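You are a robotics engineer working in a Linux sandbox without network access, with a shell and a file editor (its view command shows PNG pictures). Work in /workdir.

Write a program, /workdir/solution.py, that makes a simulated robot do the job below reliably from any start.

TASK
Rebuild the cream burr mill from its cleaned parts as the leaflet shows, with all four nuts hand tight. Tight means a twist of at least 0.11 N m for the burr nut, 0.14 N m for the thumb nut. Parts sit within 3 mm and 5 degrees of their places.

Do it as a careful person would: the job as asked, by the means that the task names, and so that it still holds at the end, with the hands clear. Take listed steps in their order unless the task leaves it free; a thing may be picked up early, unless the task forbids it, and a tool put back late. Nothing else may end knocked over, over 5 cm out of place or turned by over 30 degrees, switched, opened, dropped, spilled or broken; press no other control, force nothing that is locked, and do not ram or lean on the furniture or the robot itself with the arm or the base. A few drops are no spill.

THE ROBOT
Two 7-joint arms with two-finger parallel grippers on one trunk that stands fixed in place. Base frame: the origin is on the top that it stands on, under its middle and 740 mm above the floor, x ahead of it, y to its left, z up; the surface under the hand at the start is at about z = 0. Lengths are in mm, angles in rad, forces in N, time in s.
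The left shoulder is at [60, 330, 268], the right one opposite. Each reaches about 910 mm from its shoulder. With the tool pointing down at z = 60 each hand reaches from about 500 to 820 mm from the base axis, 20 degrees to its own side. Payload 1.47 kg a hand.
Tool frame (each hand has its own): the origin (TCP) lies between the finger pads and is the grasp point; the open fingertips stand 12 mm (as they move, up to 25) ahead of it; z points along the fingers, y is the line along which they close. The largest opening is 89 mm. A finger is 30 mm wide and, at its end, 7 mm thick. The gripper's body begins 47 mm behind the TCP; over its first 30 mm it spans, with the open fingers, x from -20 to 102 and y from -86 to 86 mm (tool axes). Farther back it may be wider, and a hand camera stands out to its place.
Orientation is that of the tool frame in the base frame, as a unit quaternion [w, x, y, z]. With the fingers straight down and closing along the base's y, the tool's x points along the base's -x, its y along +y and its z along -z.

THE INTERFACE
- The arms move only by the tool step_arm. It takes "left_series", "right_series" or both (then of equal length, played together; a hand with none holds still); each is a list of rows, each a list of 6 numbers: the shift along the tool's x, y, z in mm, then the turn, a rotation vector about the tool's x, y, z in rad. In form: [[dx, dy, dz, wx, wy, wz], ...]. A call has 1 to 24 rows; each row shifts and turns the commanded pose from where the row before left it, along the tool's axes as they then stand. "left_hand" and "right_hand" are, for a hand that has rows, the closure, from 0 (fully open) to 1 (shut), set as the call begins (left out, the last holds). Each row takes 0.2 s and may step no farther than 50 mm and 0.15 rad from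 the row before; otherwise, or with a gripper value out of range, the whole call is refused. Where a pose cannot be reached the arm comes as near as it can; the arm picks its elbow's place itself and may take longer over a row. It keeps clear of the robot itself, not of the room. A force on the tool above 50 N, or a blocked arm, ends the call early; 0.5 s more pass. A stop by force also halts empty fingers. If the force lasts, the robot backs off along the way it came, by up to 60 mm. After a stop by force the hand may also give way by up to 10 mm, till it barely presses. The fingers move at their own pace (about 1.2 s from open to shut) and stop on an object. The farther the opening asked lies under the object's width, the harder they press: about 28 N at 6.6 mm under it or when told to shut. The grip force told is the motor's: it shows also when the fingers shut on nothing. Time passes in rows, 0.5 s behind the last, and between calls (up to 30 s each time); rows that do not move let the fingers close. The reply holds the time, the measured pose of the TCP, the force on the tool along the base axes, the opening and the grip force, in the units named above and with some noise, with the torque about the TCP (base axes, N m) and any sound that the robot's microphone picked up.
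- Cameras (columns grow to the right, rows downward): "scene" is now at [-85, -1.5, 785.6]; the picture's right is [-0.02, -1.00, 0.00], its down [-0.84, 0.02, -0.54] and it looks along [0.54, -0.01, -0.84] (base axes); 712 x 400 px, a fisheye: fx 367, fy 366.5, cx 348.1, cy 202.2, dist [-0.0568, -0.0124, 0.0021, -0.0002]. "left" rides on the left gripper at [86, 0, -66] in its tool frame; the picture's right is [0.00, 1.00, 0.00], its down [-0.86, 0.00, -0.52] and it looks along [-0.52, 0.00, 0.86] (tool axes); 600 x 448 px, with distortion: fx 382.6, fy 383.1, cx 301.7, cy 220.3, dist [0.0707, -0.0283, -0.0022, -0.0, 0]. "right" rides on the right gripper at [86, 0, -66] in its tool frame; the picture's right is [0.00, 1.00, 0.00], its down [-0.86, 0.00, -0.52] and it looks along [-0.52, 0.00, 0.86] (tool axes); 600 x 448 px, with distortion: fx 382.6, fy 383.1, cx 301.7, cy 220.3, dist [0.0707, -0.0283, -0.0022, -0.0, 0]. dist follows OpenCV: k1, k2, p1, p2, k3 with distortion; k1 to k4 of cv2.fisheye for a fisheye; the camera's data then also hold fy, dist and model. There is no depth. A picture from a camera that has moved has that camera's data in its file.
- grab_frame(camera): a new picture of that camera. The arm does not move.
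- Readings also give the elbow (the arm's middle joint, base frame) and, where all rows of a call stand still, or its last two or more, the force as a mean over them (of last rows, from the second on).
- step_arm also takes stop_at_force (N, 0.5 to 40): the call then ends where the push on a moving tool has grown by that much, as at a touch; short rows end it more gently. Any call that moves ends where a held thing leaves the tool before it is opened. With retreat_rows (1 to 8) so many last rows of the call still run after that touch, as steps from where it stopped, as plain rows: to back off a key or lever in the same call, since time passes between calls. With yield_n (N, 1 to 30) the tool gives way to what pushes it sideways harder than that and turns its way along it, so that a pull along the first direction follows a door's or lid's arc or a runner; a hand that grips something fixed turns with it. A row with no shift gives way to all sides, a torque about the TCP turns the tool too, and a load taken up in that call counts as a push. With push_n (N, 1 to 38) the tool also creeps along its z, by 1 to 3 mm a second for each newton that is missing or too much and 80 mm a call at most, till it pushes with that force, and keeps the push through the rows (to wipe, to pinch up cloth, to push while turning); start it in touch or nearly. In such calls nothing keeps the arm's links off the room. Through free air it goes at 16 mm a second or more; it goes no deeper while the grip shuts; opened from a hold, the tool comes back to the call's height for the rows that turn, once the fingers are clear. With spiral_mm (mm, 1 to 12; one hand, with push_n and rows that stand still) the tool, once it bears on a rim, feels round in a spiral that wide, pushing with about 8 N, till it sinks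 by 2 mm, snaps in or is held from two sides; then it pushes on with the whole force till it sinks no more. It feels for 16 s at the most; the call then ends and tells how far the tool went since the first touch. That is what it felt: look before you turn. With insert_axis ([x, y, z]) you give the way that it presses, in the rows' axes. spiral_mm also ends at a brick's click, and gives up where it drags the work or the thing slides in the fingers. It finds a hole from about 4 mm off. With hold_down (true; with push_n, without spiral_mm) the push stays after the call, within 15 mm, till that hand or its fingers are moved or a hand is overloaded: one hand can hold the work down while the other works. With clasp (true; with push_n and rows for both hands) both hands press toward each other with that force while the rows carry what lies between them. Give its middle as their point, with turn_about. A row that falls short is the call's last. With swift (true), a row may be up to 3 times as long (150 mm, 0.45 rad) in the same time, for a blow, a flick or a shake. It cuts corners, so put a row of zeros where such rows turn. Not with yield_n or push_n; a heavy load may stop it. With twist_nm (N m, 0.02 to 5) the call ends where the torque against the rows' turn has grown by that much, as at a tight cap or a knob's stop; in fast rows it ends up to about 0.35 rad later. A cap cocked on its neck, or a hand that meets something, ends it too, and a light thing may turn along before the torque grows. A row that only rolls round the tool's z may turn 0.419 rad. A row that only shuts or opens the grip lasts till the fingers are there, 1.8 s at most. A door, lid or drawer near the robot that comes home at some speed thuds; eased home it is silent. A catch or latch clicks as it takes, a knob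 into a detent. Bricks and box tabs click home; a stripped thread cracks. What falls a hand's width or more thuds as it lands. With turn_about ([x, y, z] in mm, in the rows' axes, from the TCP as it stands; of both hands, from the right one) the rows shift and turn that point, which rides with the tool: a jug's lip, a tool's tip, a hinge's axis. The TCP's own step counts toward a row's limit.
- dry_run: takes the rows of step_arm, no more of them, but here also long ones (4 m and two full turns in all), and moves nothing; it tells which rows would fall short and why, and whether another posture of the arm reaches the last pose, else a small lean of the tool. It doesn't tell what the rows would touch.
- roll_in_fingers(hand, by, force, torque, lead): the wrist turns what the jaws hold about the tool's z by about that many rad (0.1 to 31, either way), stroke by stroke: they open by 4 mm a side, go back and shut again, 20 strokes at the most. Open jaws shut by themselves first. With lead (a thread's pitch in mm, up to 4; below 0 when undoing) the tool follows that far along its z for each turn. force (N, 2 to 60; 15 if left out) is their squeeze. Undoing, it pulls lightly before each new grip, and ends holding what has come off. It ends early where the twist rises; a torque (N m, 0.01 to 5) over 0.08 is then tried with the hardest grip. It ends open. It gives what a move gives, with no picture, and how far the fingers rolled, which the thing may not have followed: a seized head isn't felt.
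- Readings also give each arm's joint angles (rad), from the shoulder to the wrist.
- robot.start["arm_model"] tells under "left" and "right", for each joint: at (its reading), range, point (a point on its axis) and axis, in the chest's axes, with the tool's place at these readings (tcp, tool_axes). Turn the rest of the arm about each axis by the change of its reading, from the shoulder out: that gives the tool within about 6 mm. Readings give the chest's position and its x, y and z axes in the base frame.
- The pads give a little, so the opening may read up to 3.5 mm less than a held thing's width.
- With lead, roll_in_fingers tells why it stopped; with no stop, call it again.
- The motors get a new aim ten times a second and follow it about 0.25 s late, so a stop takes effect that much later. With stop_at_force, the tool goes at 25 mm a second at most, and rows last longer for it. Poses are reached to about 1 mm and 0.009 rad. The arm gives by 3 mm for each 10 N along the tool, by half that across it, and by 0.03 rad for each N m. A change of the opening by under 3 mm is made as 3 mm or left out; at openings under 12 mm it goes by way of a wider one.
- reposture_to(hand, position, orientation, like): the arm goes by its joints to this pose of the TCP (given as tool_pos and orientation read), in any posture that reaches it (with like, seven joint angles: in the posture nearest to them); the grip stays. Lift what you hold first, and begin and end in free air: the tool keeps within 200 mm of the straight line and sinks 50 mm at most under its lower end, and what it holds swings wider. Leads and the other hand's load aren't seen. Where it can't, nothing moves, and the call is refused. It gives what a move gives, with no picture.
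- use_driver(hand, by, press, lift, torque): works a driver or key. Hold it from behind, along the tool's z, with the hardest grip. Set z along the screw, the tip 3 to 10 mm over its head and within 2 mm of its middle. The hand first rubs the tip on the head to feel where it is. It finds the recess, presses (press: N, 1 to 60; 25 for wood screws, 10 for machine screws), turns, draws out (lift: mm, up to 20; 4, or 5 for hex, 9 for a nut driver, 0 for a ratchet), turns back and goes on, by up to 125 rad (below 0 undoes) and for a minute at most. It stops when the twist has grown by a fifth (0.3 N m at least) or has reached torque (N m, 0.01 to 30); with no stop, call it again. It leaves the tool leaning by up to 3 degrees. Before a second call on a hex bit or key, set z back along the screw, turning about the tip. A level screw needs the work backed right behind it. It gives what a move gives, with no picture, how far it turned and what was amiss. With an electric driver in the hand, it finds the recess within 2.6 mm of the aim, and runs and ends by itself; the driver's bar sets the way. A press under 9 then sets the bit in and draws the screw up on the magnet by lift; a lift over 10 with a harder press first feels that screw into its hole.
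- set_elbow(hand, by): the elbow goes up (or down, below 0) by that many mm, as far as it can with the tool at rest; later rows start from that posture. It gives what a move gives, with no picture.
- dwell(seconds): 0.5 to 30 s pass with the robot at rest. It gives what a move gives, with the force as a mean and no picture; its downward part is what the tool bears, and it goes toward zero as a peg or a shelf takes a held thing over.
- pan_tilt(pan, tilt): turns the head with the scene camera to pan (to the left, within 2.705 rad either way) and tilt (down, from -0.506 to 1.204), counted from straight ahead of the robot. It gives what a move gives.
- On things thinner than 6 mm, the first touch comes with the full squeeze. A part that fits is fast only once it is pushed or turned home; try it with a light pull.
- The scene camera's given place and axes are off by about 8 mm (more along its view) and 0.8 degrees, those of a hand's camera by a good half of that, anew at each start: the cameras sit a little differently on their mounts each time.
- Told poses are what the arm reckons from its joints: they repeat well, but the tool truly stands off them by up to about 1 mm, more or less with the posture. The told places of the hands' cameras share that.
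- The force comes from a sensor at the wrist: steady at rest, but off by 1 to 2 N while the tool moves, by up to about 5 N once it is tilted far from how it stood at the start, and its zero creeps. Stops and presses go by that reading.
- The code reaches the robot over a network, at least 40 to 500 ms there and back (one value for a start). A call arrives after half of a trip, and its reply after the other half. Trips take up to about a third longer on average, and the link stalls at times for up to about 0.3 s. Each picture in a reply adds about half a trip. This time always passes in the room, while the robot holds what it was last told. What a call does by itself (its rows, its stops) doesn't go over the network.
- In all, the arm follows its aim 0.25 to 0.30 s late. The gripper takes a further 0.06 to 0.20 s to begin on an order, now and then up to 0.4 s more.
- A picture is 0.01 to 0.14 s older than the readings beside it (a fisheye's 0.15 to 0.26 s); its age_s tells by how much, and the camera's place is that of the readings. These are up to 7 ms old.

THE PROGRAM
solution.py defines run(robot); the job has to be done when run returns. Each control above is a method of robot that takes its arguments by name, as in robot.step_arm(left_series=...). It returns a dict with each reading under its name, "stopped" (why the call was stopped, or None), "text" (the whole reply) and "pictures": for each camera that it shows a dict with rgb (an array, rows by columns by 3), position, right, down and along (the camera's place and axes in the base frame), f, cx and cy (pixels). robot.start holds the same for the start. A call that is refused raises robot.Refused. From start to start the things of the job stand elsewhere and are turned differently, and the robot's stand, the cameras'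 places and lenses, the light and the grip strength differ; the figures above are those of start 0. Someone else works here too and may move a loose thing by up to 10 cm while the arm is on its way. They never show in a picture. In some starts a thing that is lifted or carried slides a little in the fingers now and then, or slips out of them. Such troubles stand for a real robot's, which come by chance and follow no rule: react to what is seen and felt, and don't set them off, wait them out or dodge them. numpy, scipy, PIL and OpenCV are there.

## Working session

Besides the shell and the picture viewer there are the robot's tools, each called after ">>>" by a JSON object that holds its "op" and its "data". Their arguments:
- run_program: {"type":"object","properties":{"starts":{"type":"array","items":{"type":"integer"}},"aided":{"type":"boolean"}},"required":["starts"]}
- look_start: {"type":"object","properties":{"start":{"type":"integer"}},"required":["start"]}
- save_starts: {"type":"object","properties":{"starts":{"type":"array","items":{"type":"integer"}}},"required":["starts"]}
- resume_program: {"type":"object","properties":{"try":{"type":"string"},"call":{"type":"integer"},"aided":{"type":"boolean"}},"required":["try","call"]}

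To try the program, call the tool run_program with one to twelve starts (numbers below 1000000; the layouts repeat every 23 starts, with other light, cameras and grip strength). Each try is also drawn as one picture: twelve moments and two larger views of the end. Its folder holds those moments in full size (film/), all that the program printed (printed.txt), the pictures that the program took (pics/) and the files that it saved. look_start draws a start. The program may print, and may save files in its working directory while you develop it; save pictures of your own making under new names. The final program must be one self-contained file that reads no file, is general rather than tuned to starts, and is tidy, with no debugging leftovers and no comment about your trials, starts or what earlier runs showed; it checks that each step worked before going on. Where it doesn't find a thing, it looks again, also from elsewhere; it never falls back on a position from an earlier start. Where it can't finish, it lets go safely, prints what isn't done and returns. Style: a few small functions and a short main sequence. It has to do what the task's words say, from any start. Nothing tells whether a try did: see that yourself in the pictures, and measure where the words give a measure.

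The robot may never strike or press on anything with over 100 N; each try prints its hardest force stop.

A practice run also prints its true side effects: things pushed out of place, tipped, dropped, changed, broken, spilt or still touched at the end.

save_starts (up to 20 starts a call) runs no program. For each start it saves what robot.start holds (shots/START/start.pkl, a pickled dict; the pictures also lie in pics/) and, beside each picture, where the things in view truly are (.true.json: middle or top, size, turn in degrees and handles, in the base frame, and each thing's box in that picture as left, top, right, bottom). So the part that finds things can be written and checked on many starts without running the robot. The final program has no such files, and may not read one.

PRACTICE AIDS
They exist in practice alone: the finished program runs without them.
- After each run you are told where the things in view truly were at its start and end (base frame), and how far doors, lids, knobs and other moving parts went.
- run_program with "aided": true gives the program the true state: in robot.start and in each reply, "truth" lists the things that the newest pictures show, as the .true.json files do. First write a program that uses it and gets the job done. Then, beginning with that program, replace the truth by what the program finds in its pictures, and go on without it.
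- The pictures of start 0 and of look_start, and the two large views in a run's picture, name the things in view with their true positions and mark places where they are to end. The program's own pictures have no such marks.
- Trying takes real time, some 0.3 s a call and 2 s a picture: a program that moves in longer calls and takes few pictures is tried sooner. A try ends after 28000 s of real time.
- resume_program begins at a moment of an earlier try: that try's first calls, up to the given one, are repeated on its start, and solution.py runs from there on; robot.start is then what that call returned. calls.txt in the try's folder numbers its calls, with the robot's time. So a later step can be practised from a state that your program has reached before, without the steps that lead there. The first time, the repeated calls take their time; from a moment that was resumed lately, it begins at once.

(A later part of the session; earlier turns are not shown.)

>>> {"op": "run_program", "data": {"starts": [100,101,102,103,104,105,106,107,108,109,110,111], "aided": false}}

```text
start 100: the program ran to its end; ended at 1955 s after 982 calls; force stops 0; side effects: none; picture: runs/054_start100/film.png
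truly, at the start (base frame, mm): burr mill middle [268.0, 251.0, 86.0], turned 46.0 degrees; dosing cup middle [531.0, 230.0, 26.0], turned -178.0 degrees; chute middle [157.0, 180.0, 17.0], turned 63.0 degrees; sweeper wheel middle [421.0, 137.0, 7.0], turned 90.0 degrees; cone burr middle [-38.0, 151.0, 10.0], turned 64.0 degrees; burr carrier middle [475.0, 381.0, 8.0], turned -55.0 degrees; ring burr middle [582.0, 412.0, 11.0], turned 135.0 degrees; spacer middle [576.0, 538.0, 8.0], turned -32.0 degrees; bean tube middle [191.0, 110.0, 35.0], turned 137.0 degrees; bean tube stopper middle [72.0, -144.0, 15.0], turned -100.0 degrees; burr nut middle [146.0, -92.0, 9.0], turned -22.0 degrees; thumb nut middle [448.0, 525.0, 13.0], turned -163.0 degrees; thumb nut middle [412.0, 319.0, 13.0], turned 153.0 degrees; leaflet middle [209.0, 642.0, 133.0], turned 48.0 degrees
truly, at the end (base frame, mm): burr mill middle [287.0, 227.0, 86.0], turned 43.0 degrees; dosing cup middle [329.0, 182.0, 40.0], turned 151.0 degrees; chute middle [319.0, 193.0, 92.0], turned 43.0 degrees; burr carrier middle [273.0, 252.0, 149.0], turned -77.0 degrees; spacer middle [252.0, 209.0, 133.0], turned -51.0 degrees; bean tube middle [264.0, 250.0, 192.0], turned 106.0 degrees; bean tube stopper middle [264.0, 250.0, 234.0], turned -41.0 degrees; thumb nut middle [307.0, 261.0, 158.0], turned 159.0 degrees; thumb nut middle [234.0, 283.0, 158.0], turned 146.0 degrees; thumb nut middle [252.0, 209.0, 158.0], turned 149.0 degrees
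The mill is rebuilt.

start 101: the program ran to its end; ended at 2002 s after 1086 calls; force stops 0; side effects: none; picture: runs/054_start101/film.png
truly, at the start (base frame, mm): burr mill middle [227.0, 262.0, 86.0], turned 46.0 degrees; dosing cup middle [29.0, 180.0, 26.0], turned 82.0 degrees; chute middle [432.0, 172.0, 17.0], turned 126.0 degrees; cone burr middle [358.0, 182.0, 10.0], turned -23.0 degrees; burr carrier middle [727.0, 364.0, 8.0], turned -28.0 degrees; ring burr middle [395.0, 505.0, 11.0], turned -124.0 degrees; spacer middle [442.0, 292.0, 8.0], turned -71.0 degrees; spacer middle [594.0, 355.0, 8.0], turned -54.0 degrees; spacer middle [515.0, 563.0, 8.0], turned 174.0 degrees; bean tube middle [191.0, 26.0, 35.0], turned 58.0 degrees; bean tube stopper middle [348.0, 31.0, 15.0], turned -89.0 degrees; burr nut middle [143.0, -30.0, 9.0], turned 159.0 degrees; thumb nut middle [555.0, 547.0, 13.0], turned 94.0 degrees; thumb nut middle [455.0, 63.0, 13.0], turned 24.0 degrees; leaflet middle [247.0, 658.0, 133.0], turned 49.0 degrees
truly, at the end (base frame, mm): burr mill middle [253.0, 252.0, 86.0], turned 50.0 degrees; dosing cup middle [299.0, 212.0, 40.0], turned 106.0 degrees; chute middle [289.0, 223.0, 92.0], turned 50.0 degrees; burr carrier middle [236.0, 276.0, 149.0], turned -70.0 degrees; ring burr middle [227.0, 273.0, 157.0], turned -136.0 degrees; bean tube middle [227.0, 272.0, 192.0], turned 77.0 degrees; bean tube stopper middle [227.0, 272.0, 234.0], turned -70.0 degrees; thumb nut middle [194.0, 302.0, 158.0], turned 44.0 degrees; thumb nut middle [220.0, 230.0, 158.0], turned 60.0 degrees
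cone burr: it is not where it was; trying again
The mill is rebuilt.

start 102: the program ran to its end; ended at 1898 s after 1131 calls; force stops 0; side effects: none; picture: runs/054_start102/film.png
truly, at the start (base frame, mm): burr mill middle [417.0, 159.0, 86.0], turned -80.0 degrees; dosing cup middle [133.0, 17.0, 26.0], turned -118.0 degrees; chute middle [261.0, 172.0, 17.0], turned 138.0 degrees; sweeper wheel middle [401.0, 459.0, 7.0], turned -14.0 degrees; cone burr middle [512.0, 556.0, 10.0], turned -166.0 degrees; burr carrier middle [326.0, -24.0, 8.0], turned -80.0 degrees; ring burr middle [197.0, -163.0, 11.0], turned 17.0 degrees; spacer middle [405.0, -362.0, 8.0], turned 6.0 degrees; bean tube middle [527.0, 390.0, 35.0], turned -155.0 degrees; bean tube stopper middle [378.0, 303.0, 15.0], turned -2.0 degrees; burr nut middle [538.0, 293.0, 9.0], turned -83.0 degrees; thumb nut middle [313.0, -225.0, 13.0], turned -53.0 degrees; thumb nut middle [349.0, -306.0, 13.0], turned 180.0 degrees; thumb nut middle [428.0, -61.0, 13.0], turned -33.0 degrees; leaflet middle [602.0, -231.0, 133.0], turned -86.0 degrees
truly, at the end (base frame, mm): burr mill middle [417.0, 159.0, 86.0], turned -80.0 degrees; dosing cup middle [357.0, 149.0, 40.0], turned 57.0 degrees; chute middle [371.0, 151.0, 92.0], turned -80.0 degrees; burr carrier middle [459.0, 166.0, 149.0], turned -80.0 degrees; spacer middle [435.0, 124.0, 133.0], turned -148.0 degrees; bean tube middle [450.0, 164.0, 192.0], turned 170.0 degrees; bean tube stopper middle [450.0, 164.0, 234.0], turned 18.0 degrees; thumb nut middle [421.0, 198.0, 158.0], turned -20.0 degrees; thumb nut middle [435.0, 123.0, 158.0], turned -162.0 degrees; thumb nut middle [493.0, 172.0, 158.0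], turned -10.0 degrees
thumb nut: the arm did not keep to its way (stopped in row 7 (left hand): the held thing left the tool; the commanded pose is now the measured one); trying again
ring burr: the arm did not keep to its way (stopped in row 8 (left hand): the held thing left the tool; the commanded pose is now the measured one); trying again
ring burr: the arm did not keep to its way (stopped in row 4 (left hand): the held thing left the tool; the commanded pose is now the measured one); trying again
ring burr: the arm did not keep to its way (stopped in row 7 (left hand): the held thing left the tool; the commanded pose is now the measured one); trying again
stopper: the arm did not keep to its way (stopped in row 6 (left hand): the held thing left the tool; the commanded pose is now the measured one); trying again
The mill is rebuilt.

start 103: the program ran to its end; ended at 1897 s after 955 calls; force stops 0; side effects: none; picture: runs/054_start103/film.png
truly, at the start (base frame, mm): burr mill middle [366.0, -60.0, 86.0], turned -43.0 degrees; dosing cup middle [81.0, -156.0, 26.0], turned 144.0 degrees; chute middle [239.0, -12.0, 17.0], turned 71.0 degrees; sweeper wheel middle [340.0, 95.0, 7.0], turned -97.0 degrees; cone burr middle [115.0, -250.0, 10.0], turned -35.0 degrees; burr carrier middle [198.0, -396.0, 8.0], turned 120.0 degrees; ring burr middle [494.0, -348.0, 11.0], turned 17.0 degrees; spacer middle [518.0, -117.0, 8.0], turned 45.0 degrees; spacer middle [385.0, -263.0, 8.0], turned 150.0 degrees; spacer middle [532.0, -512.0, 8.0], turned -131.0 degrees; bean tube middle [43.0, 149.0, 35.0], turned -96.0 degrees; bean tube stopper middle [-108.0, -90.0, 15.0], turned -139.0 degrees; burr nut middle [75.0, 45.0, 9.0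], turned -36.0 degrees; thumb nut middle [201.0, -107.0, 13.0], turned 1.0 degrees; thumb nut middle [597.0, -360.0, 13.0], turned 177.0 degrees; thumb nut middle [344.0, -351.0, 13.0], turned 15.0 degrees
truly, at the end (base frame, mm): burr mill middle [366.0, -60.0, 86.0], turned -43.0 degrees; dosing cup middle [324.0, -105.0, 40.0], turned 56.0 degrees; chute middle [334.0, -94.0, 92.0], turned -43.0 degrees; burr carrier middle [391.0, -45.0, 149.0], turned -163.0 degrees; ring burr middle [388.0, -36.0, 157.0], turned -11.0 degrees; spacer middle [346.0, -26.0, 133.0], turned -171.0 degrees; spacer middle [401.0, -78.0, 133.0], turned -113.0 degrees; bean tube middle [388.0, -36.0, 192.0], turned -137.0 degrees; bean tube stopper middle [388.0, -35.0, 234.0], turned 159.0 degrees; thumb nut middle [401.0, -78.0, 158.0], turned -157.0 degrees; thumb nut middle [345.0, -26.0, 158.0], turned 65.0 degrees
spacer: the arm did not keep to its way (stopped in row 6 (right hand): the held thing left the tool; the commanded pose is now the measured one); trying again
The mill is rebuilt.

start 104: the program ran to its end; ended at 1773 s after 883 calls; force stops 0; side effects: none; picture: runs/054_start104/film.png
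truly, at the start (base frame, mm): burr mill middle [433.0, 129.0, 86.0], turned -94.0 degrees; dosing cup middle [539.0, 389.0, 26.0], turned -16.0 degrees; chute middle [329.0, 595.0, 17.0], turned -122.0 degrees; sweeper wheel middle [302.0, 269.0, 7.0], turned -46.0 degrees; cone burr middle [483.0, 502.0, 10.0], turned 18.0 degrees; burr carrier middle [329.0, -52.0, 8.0], turned -129.0 degrees; ring burr middle [184.0, -88.0, 11.0], turned -159.0 degrees; spacer middle [425.0, -128.0, 8.0], turned -69.0 degrees; bean tube middle [396.0, 425.0, 35.0], turned -28.0 degrees; bean tube stopper middle [149.0, 255.0, 15.0], turned 21.0 degrees; burr nut middle [215.0, 220.0, 9.0], turned -8.0 degrees; thumb nut middle [280.0, -208.0, 13.0], turned -57.0 degrees; thumb nut middle [279.0, -259.0, 13.0], turned -140.0 degrees; thumb nut middle [143.0, 31.0, 13.0], turned 3.0 degrees; leaflet middle [570.0, -253.0, 133.0], turned -89.0 degrees
truly, at the end (base frame, mm): burr mill middle [433.0, 129.0, 86.0], turned -94.0 degrees; dosing cup middle [372.0, 133.0, 40.0], turned 160.0 degrees; chute middle [387.0, 132.0, 92.0], turned -94.0 degrees; burr carrier middle [476.0, 126.0, 149.0], turned -94.0 degrees; spacer middle [442.0, 90.0, 133.0], turned -147.0 degrees; bean tube middle [466.0, 127.0, 192.0], turned -79.0 degrees; bean tube stopper middle [466.0, 127.0, 234.0], turned 32.0 degrees; thumb nut middle [447.0, 166.0, 158.0], turned -23.0 degrees; thumb nut middle [441.0, 90.0, 158.0], turned -105.0 degrees; thumb nut middle [510.0, 124.0, 158.0], turned -94.0 degrees
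The mill is rebuilt.

start 105: the program ran to its end; ended at 841 s after 399 calls; force stops 0; side effects: none; picture: runs/054_start105/film.png
truly, at the start (base frame, mm): burr mill middle [393.0, -231.0, 86.0], turned -91.0 degrees; dosing cup middle [192.0, -205.0, 26.0], turned -90.0 degrees; chute middle [88.0, -175.0, 17.0], turned -100.0 degrees; sweeper wheel middle [223.0, -54.0, 7.0], turned -70.0 degrees; cone burr middle [153.0, 204.0, 10.0], turned -3.0 degrees; burr carrier middle [340.0, -376.0, 8.0], turned 87.0 degrees; spacer middle [445.0, -124.0, 8.0], turned 70.0 degrees; spacer middle [451.0, -500.0, 8.0], turned 5.0 degrees; spacer middle [292.0, -636.0, 8.0], turned -122.0 degrees; bean tube middle [360.0, 80.0, 35.0], turned 63.0 degrees; bean tube stopper middle [394.0, 205.0, 15.0], turned 35.0 degrees; burr nut middle [318.0, -122.0, 9.0], turned 73.0 degrees; thumb nut middle [337.0, -518.0, 13.0], turned -37.0 degrees; thumb nut middle [351.0, -700.0, 13.0], turned -106.0 degrees; thumb nut middle [459.0, -372.0, 13.0], turned 70.0 degrees; leaflet middle [631.0, -555.0, 133.0], turned -80.0 degrees
truly, at the end (base frame, mm): burr mill middle [393.0, -231.0, 86.0], turned -91.0 degrees; dosing cup middle [192.0, -205.0, 26.0], turned -90.0 degrees; chute middle [88.0, -175.0, 17.0], turned -100.0 degrees; sweeper wheel middle [223.0, -54.0, 7.0], turned -70.0 degrees; cone burr middle [153.0, 204.0, 10.0], turned -3.0 degrees; burr carrier middle [340.0, -376.0, 8.0], turned 87.0 degrees; bean tube middle [360.0, 80.0, 35.0], turned 63.0 degrees; bean tube stopper middle [394.0, 205.0, 15.0], turned 35.0 degrees; burr nut middle [318.0, -122.0, 9.0], turned 73.0 degrees
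dosing cup: no hand gets at it; trying again
dosing cup: no hand gets at it; trying again
dosing cup: no hand gets at it; trying again
dosing cup: no hand gets at it; trying again
dosing cup: no hand gets at it; trying again
dosing cup: no hand gets at it; trying again
dosing cup: no hand gets at it; trying again
dosing cup: no hand gets at it; trying again
dosing cup: no hand gets at it; trying again
Not done: dosing cup, chute, sweeper wheel, cone burr, burr nut, spacer, spacer, spacer, burr carrier, thumb nut, thumb nut, thumb nut, ring burr, bean tube, stopper

start 106: the program ran to its end; ended at 1484 s after 796 calls; force stops 0; side effects: none; picture: runs/054_start106/film.png
truly, at the start (base frame, mm): burr mill middle [453.0, -162.0, 86.0], turned -76.0 degrees; dosing cup middle [233.0, -150.0, 26.0], turned -47.0 degrees; chute middle [492.0, -36.0, 17.0], turned -103.0 degrees; sweeper wheel middle [268.0, 42.0, 7.0], turned 113.0 degrees; cone burr middle [326.0, 178.0, 10.0], turned -86.0 degrees; burr carrier middle [211.0, -287.0, 8.0], turned -75.0 degrees; spacer middle [541.0, -289.0, 8.0], turned -136.0 degrees; spacer middle [298.0, -309.0, 8.0], turned -141.0 degrees; bean tube middle [214.0, -47.0, 35.0], turned -111.0 degrees; bean tube stopper middle [204.0, 136.0, 15.0], turned -107.0 degrees; burr nut middle [386.0, 25.0, 9.0], turned -129.0 degrees; thumb nut middle [395.0, -351.0, 13.0], turned -117.0 degrees; thumb nut middle [451.0, -306.0, 13.0], turned 11.0 degrees; thumb nut middle [435.0, -449.0, 13.0], turned -48.0 degrees
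truly, at the end (base frame, mm): burr mill middle [456.0, -164.0, 86.0], turned -78.0 degrees; dosing cup middle [396.0, -176.0, 40.0], turned -140.0 degrees; chute middle [410.0, -173.0, 92.0], turned -78.0 degrees; sweeper wheel middle [488.0, -157.0, 132.0], turned 125.0 degrees; cone burr middle [488.0, -157.0, 149.0], turned -107.0 degrees; burr carrier middle [485.0, -166.0, 149.0], turned 161.0 degrees; spacer middle [474.0, -199.0, 133.0], turned -43.0 degrees; spacer middle [531.0, -148.0, 133.0], turned 168.0 degrees; spacer middle [459.0, -125.0, 133.0], turned -9.0 degrees; bean tube middle [488.0, -157.0, 192.0], turned -141.0 degrees; bean tube stopper middle [489.0, -156.0, 234.0], turned -156.0 degrees; burr nut middle [488.0, -157.0, 168.0], turned -126.0 degrees; thumb nut middle [459.0, -124.0, 158.0], turned -82.0 degrees; thumb nut middle [474.0, -199.0, 158.0], turned -26.0 degrees
The mill is rebuilt.

start 107: the program ran to its end; ended at 1582 s after 831 calls; force stops 0; side effects: none; picture: runs/054_start107/film.png
truly, at the start (base frame, mm): burr mill middle [315.0, -141.0, 86.0], turned -42.0 degrees; dosing cup middle [-52.0, 121.0, 26.0], turned -54.0 degrees; chute middle [88.0, -197.0, 17.0], turned -33.0 degrees; sweeper wheel middle [461.0, 9.0, 7.0], turned -43.0 degrees; cone burr middle [169.0, 71.0, 10.0], turned -35.0 degrees; burr carrier middle [492.0, -150.0, 8.0], turned -47.0 degrees; ring burr middle [226.0, -300.0, 11.0], turned 15.0 degrees; spacer middle [447.0, -304.0, 8.0], turned -62.0 degrees; spacer middle [485.0, -251.0, 8.0], turned -100.0 degrees; spacer middle [489.0, -348.0, 8.0], turned 47.0 degrees; bean tube middle [48.0, 139.0, 35.0], turned -61.0 degrees; bean tube stopper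 middle [-29.0, -160.0, 15.0], turned 75.0 degrees; thumb nut middle [377.0, -267.0, 13.0], turned -177.0 degrees; thumb nut middle [534.0, -270.0, 13.0], turned -14.0 degrees; thumb nut middle [356.0, -377.0, 13.0], turned -70.0 degrees; leaflet middle [729.0, -147.0, 133.0], turned -47.0 degrees
truly, at the end (base frame, mm): burr mill middle [314.0, -140.0, 86.0], turned -43.0 degrees; dosing cup middle [273.0, -184.0, 40.0], turned 127.0 degrees; chute middle [282.0, -174.0, 92.0], turned -43.0 degrees; burr carrier middle [344.0, -109.0, 149.0], turned -43.0 degrees; spacer middle [367.0, -84.0, 133.0], turned -156.0 degrees; bean tube middle [337.0, -116.0, 192.0], turned -134.0 degrees; bean tube stopper middle [337.0, -117.0, 234.0], turned 121.0 degrees; thumb nut middle [367.0, -84.0, 158.0], turned -149.0 degrees; thumb nut middle [294.0, -106.0, 158.0], turned 10.0 degrees; thumb nut middle [350.0, -158.0, 158.0], turned -44.0 degrees
The mill is rebuilt.

start 108: the program ran to its end; ended at 655 s after 362 calls; force stops 0; side effects: none; picture: runs/054_start108/film.png
truly, at the start (base frame, mm): burr mill middle [416.0, 114.0, 86.0], turned -146.0 degrees; dosing cup middle [241.0, 166.0, 26.0], turned 97.0 degrees; chute middle [550.0, 425.0, 17.0], turned -104.0 degrees; sweeper wheel middle [118.0, 226.0, 7.0], turned -70.0 degrees; cone burr middle [216.0, 256.0, 10.0], turned 102.0 degrees; burr carrier middle [404.0, -314.0, 8.0], turned -114.0 degrees; ring burr middle [252.0, 63.0, 11.0], turned -54.0 degrees; spacer middle [481.0, -187.0, 8.0], turned -140.0 degrees; bean tube stopper middle [293.0, 349.0, 15.0], turned -166.0 degrees; burr nut middle [416.0, 455.0, 9.0], turned 112.0 degrees; thumb nut middle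 [417.0, -86.0, 13.0], turned 8.0 degrees; thumb nut middle [118.0, -141.0, 13.0], turned 165.0 degrees; thumb nut middle [244.0, -222.0, 13.0], turned -153.0 degrees; leaflet middle [649.0, -213.0, 133.0], turned -91.0 degrees
truly, at the end (base frame, mm): burr mill middle [416.0, 114.0, 86.0], turned -146.0 degrees; dosing cup middle [383.0, 165.0, 40.0], turned 145.0 degrees; chute middle [391.0, 153.0, 92.0], turned -146.0 degrees; sweeper wheel middle [434.0, 86.0, 132.0], turned -54.0 degrees; cone burr middle [332.0, 214.0, 14.0], turned -90.0 degrees; burr carrier middle [404.0, -314.0, 8.0], turned -114.0 degrees; ring burr middle [252.0, 63.0, 11.0], turned -54.0 degrees; spacer middle [100.0, -39.0, 8.0], turned -177.0 degrees; spacer middle [241.0, -104.0, 8.0], turned -145.0 degrees; spacer middle [481.0, -187.0, 8.0], turned -140.0 degrees; bean tube middle [174.0, 470.0, 35.0], turned -171.0 degrees; bean tube stopper middle [293.0, 349.0, 15.0], turned -166.0 degrees; thumb nut middle [417.0, -86.0, 13.0], turned 8.0 degrees; thumb nut middle [118.0, -141.0, 13.0], turned 165.0 degrees; thumb nut middle [244.0, -222.0, 13.0], turned -153.0 degrees
cone burr: the arm did not keep to its way (stopped in row 6 (right hand): the held thing left the tool; the commanded pose is now the measured one); trying again
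cone burr: no hand gets at it; trying again
cone burr: no hand gets at it; trying again
cone burr: no hand gets at it; trying again
cone burr: no hand gets at it; trying again
cone burr: no hand gets at it; trying again
cone burr: no hand gets at it; trying again
cone burr: no hand gets at it; trying again
cone burr: no hand gets at it; trying again
Not done: cone burr, burr nut, spacer, spacer, spacer, burr carrier, thumb nut, thumb nut, thumb nut, ring burr, bean tube, stopper

start 109: the program ran to its end; ended at 1287 s after 785 calls; force stops 0; side effects: none; picture: runs/054_start109/film.png
truly, at the start (base frame, mm): burr mill middle [400.0, 148.0, 86.0], turned -76.0 degrees; dosing cup middle [337.0, 586.0, 26.0], turned 54.0 degrees; chute middle [227.0, 200.0, 17.0], turned -145.0 degrees; sweeper wheel middle [402.0, 11.0, 7.0], turned -32.0 degrees; cone burr middle [409.0, 442.0, 10.0], turned -62.0 degrees; burr carrier middle [206.0, 22.0, 8.0], turned 94.0 degrees; ring burr middle [337.0, -216.0, 11.0], turned -88.0 degrees; spacer middle [411.0, -272.0, 8.0], turned 18.0 degrees; spacer middle [265.0, 121.0, 8.0], turned -105.0 degrees; bean tube middle [391.0, 347.0, 35.0], turned 165.0 degrees; bean tube stopper middle [291.0, 350.0, 15.0], turned -87.0 degrees; burr nut middle [158.0, 184.0, 9.0], turned 10.0 degrees; thumb nut middle [221.0, -186.0, 13.0], turned -117.0 degrees; thumb nut middle [84.0, -133.0, 13.0], turned -172.0 degrees; thumb nut middle [399.0, -176.0, 13.0], turned 153.0 degrees; leaflet middle [638.0, -196.0, 133.0], turned -85.0 degrees
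truly, at the end (base frame, mm): burr mill middle [400.0, 148.0, 86.0], turned -76.0 degrees; dosing cup middle [342.0, 133.0, 40.0], turned -156.0 degrees; chute middle [355.0, 137.0, 92.0], turned -76.0 degrees; burr carrier middle [425.0, 163.0, 149.0], turned 45.0 degrees; spacer middle [401.0, 188.0, 133.0], turned 48.0 degrees; spacer middle [420.0, 113.0, 133.0], turned -126.0 degrees; bean tube middle [432.0, 156.0, 192.0], turned 135.0 degrees; bean tube stopper middle [432.0, 156.0, 234.0], turned -118.0 degrees; thumb nut middle [401.0, 187.0, 158.0], turned -63.0 degrees; thumb nut middle [420.0, 113.0, 158.0], turned -111.0 degrees; thumb nut middle [475.0, 166.0, 158.0], turned 178.0 degrees
The mill is rebuilt.

start 110: the program ran to its end; ended at 2681 s after 1377 calls; force stops 0; side effects: none; picture: runs/054_start110/film.png
truly, at the start (base frame, mm): burr mill middle [303.0, -32.0, 86.0], turned 50.0 degrees; dosing cup middle [153.0, -49.0, 26.0], turned 130.0 degrees; chute middle [125.0, -139.0, 17.0], turned 54.0 degrees; sweeper wheel middle [438.0, -228.0, 7.0], turned -110.0 degrees; cone burr middle [26.0, 227.0, 10.0], turned 76.0 degrees; burr carrier middle [203.0, -285.0, 8.0], turned -119.0 degrees; ring burr middle [516.0, -355.0, 11.0], turned -118.0 degrees; spacer middle [433.0, -482.0, 8.0], turned 93.0 degrees; spacer middle [393.0, -183.0, 8.0], turned -8.0 degrees; bean tube middle [135.0, 56.0, 35.0], turned 137.0 degrees; bean tube stopper middle [101.0, 192.0, 15.0], turned 39.0 degrees; burr nut middle [43.0, -176.0, 9.0], turned 93.0 degrees; thumb nut middle [545.0, -514.0, 13.0], turned -10.0 degrees; thumb nut middle [319.0, -412.0, 13.0], turned -167.0 degrees; thumb nut middle [307.0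, -243.0, 13.0], turned -39.0 degrees
truly, at the end (base frame, mm): burr mill middle [303.0, -33.0, 86.0], turned 51.0 degrees; dosing cup middle [351.0, -71.0, 40.0], turned -149.0 degrees; chute middle [339.0, -63.0, 92.0], turned 51.0 degrees; sweeper wheel middle [278.0, -12.0, 132.0], turned -105.0 degrees; cone burr middle [278.0, -13.0, 149.0], turned 113.0 degrees; burr carrier middle [276.0, -22.0, 149.0], turned 171.0 degrees; ring burr middle [278.0, -13.0, 157.0], turned -13.0 degrees; spacer middle [243.0, 15.0, 133.0], turned -17.0 degrees; bean tube middle [278.0, -13.0, 192.0], turned 52.0 degrees; bean tube stopper middle [278.0, -12.0, 234.0], turned 119.0 degrees; burr nut middle [277.0, -12.0, 168.0], turned -163.0 degrees; thumb nut middle [270.0, -56.0, 158.0], turned 108.0 degrees; thumb nut middle [319.0, 3.0, 158.0], turned 151.0 degrees; thumb nut middle [243.0, 16.0, 158.0], turned -29.0 degrees
cone burr: the arm did not keep to its way (stopped in row 5 (left hand): the held thing left the tool; the commanded pose is now the measured one); trying again
thumb nut: the arm did not keep to its way (stopped in row 5 (right hand): the held thing left the tool; the commanded pose is now the measured one); trying again
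thumb nut: it is not to be seen; trying again
ring burr: it has slipped out of the fingers; trying again
ring burr: the arm did not keep to its way (stopped in row 6 (right hand): the held thing left the tool; the commanded pose is now the measured one); trying again
ring burr: the arm did not keep to its way (stopped in row 7 (right hand): the held thing left the tool; the commanded pose is now the measured one); trying again
ring burr: it has slipped out of the fingers; trying again
bean tube: it has slipped out of the fingers; trying again
The mill is rebuilt.

start 111: the program ran to its end; ended at 1492 s after 751 calls; force stops 0; side effects: none; picture: runs/054_start111/film.png
truly, at the start (base frame, mm): burr mill middle [421.0, 147.0, 86.0], turned 105.0 degrees; dosing cup middle [167.0, 232.0, 26.0], turned 0.0 degrees; chute middle [340.0, 382.0, 17.0], turned -111.0 degrees; sweeper wheel middle [513.0, 309.0, 7.0], turned -146.0 degrees; cone burr middle [273.0, 385.0, 10.0], turned -92.0 degrees; burr carrier middle [339.0, -85.0, 8.0], turned -93.0 degrees; ring burr middle [313.0, -302.0, 11.0], turned 95.0 degrees; spacer middle [185.0, -132.0, 8.0], turned -149.0 degrees; bean tube middle [256.0, 515.0, 35.0], turned -80.0 degrees; burr nut middle [440.0, 259.0, 9.0], turned 169.0 degrees; thumb nut middle [251.0, -175.0, 13.0], turned -130.0 degrees; thumb nut middle [230.0, -20.0, 13.0], turned 179.0 degrees; thumb nut middle [438.0, -235.0, 13.0], turned -54.0 degrees; leaflet middle [589.0, -167.0, 133.0], turned -92.0 degrees
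truly, at the end (base frame, mm): burr mill middle [421.0, 147.0, 86.0], turned 104.0 degrees; dosing cup middle [480.0, 162.0, 40.0], turned 15.0 degrees; chute middle [466.0, 158.0, 92.0], turned 104.0 degrees; burr carrier middle [392.0, 149.0, 149.0], turned -16.0 degrees; spacer middle [401.0, 181.0, 133.0], turned -166.0 degrees; bean tube middle [390.0, 139.0, 192.0], turned -155.0 degrees; bean tube stopper middle [390.0, 139.0, 234.0], turned 16.0 degrees; thumb nut middle [420.0, 108.0, 158.0], turned -89.0 degrees; thumb nut middle [346.0, 128.0, 158.0], turned -155.0 degrees; thumb nut middle [401.0, 181.0, 158.0], turned 154.0 degrees
The mill is rebuilt.
```

```bash
cd /workdir; ls; ls src; wc -l src/*
```

```text
__pycache__
a_.py
all.py
arm0.py
ba2.pkl
bench.py
build.sh
db.pkl
db.py
dev.py
dr.sh
dry_all.pkl
e1.py
e2.py
e3.py
e4.py
e5.py
e6.py
ed.py
ed10.py
ed11.py
ed12.py
ed13.py
ed14.py
ed15.py
ed16.py
ed17.py
ed18.py
ed19.py
ed20.py
ed21.py
ed22.py
ed23.py
ed24.py
ed25.py
ed7.py
ed8.py
ed9.py
exp.py
explib.py
f1.py
f2.py
f3.py
feat.pkl
geo.py
kin0.py
lay.py
lg.sh
lib.py
m1.py
m2.py
m3.py
mech.py
mk.sh
mkx.py
mont.py
mounts.pkl
p1.py
p10.py
p11.py
p12.py
p13.py
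p14.py
p15.py
p16.py
p17.py
p18.py
p2.py
p3.py
p4.py
p5.py
p6.py
p7.py
p8.py
p9.py
pano.py
pics
plot.py
pv.py
q1.py
q10.py
q11.py
q12.py
q13.py
q14.py
q15.py
q16.py
q17.py
q18.py
q19.py
q2.py
q20.py
q21.py
q22.py
q23.py
q24.py
q25.py
q26.py
q27.py
q28.py
q29.py
q3.py
q30.py
q31.py
q32.py
q33.py
q34.py
q35.py
q36.py
q37.py
q38.py
q39.py
q4.py
q40.py
q41.py
q42.py
q43.py
q44.py
q45.py
q46.py
q47.py
q48.py
q49.py
q5.py
q50.py
q51.py
q52.py
q53.py
q54.py
q55.py
q56.py
q57.py
q58.py
q6.py
q60.py
q61.py
q62.out
q62.py
q63.py
q7.py
q8.py
q9.py
r1.py
r2.py
res.py
rooms.pkl
rp.py
runs
selfc.pkl
shots
show.sh
sim.py
solution.py
src
st1.py
start0
sv.py
t.py
t1.py
t2.py
t3.py
t4.py
t5.py
t6.py
v
v.py
vw.py
x1.py
x2.py
y1.py
y2.py
y3.py
z1.py
z1a.py
z2.py
z3.py
z4.py
z5.py
a_head.py
b_arm.py
c_parts.py
d_pic.py
e_room.py
f_bot.py
g_match.py
h_survey.py
i_find.py
j_plan.py
k_hand.py
l_main.py
    75 src/a_head.py
   149 src/b_arm.py
   268 src/c_parts.py
   183 src/d_pic.py
   140 src/e_room.py
   207 src/f_bot.py
   124 src/g_match.py
    79 src/h_survey.py
   150 src/i_find.py
   164 src/j_plan.py
   497 src/k_hand.py
   140 src/l_main.py
  2176 total
```

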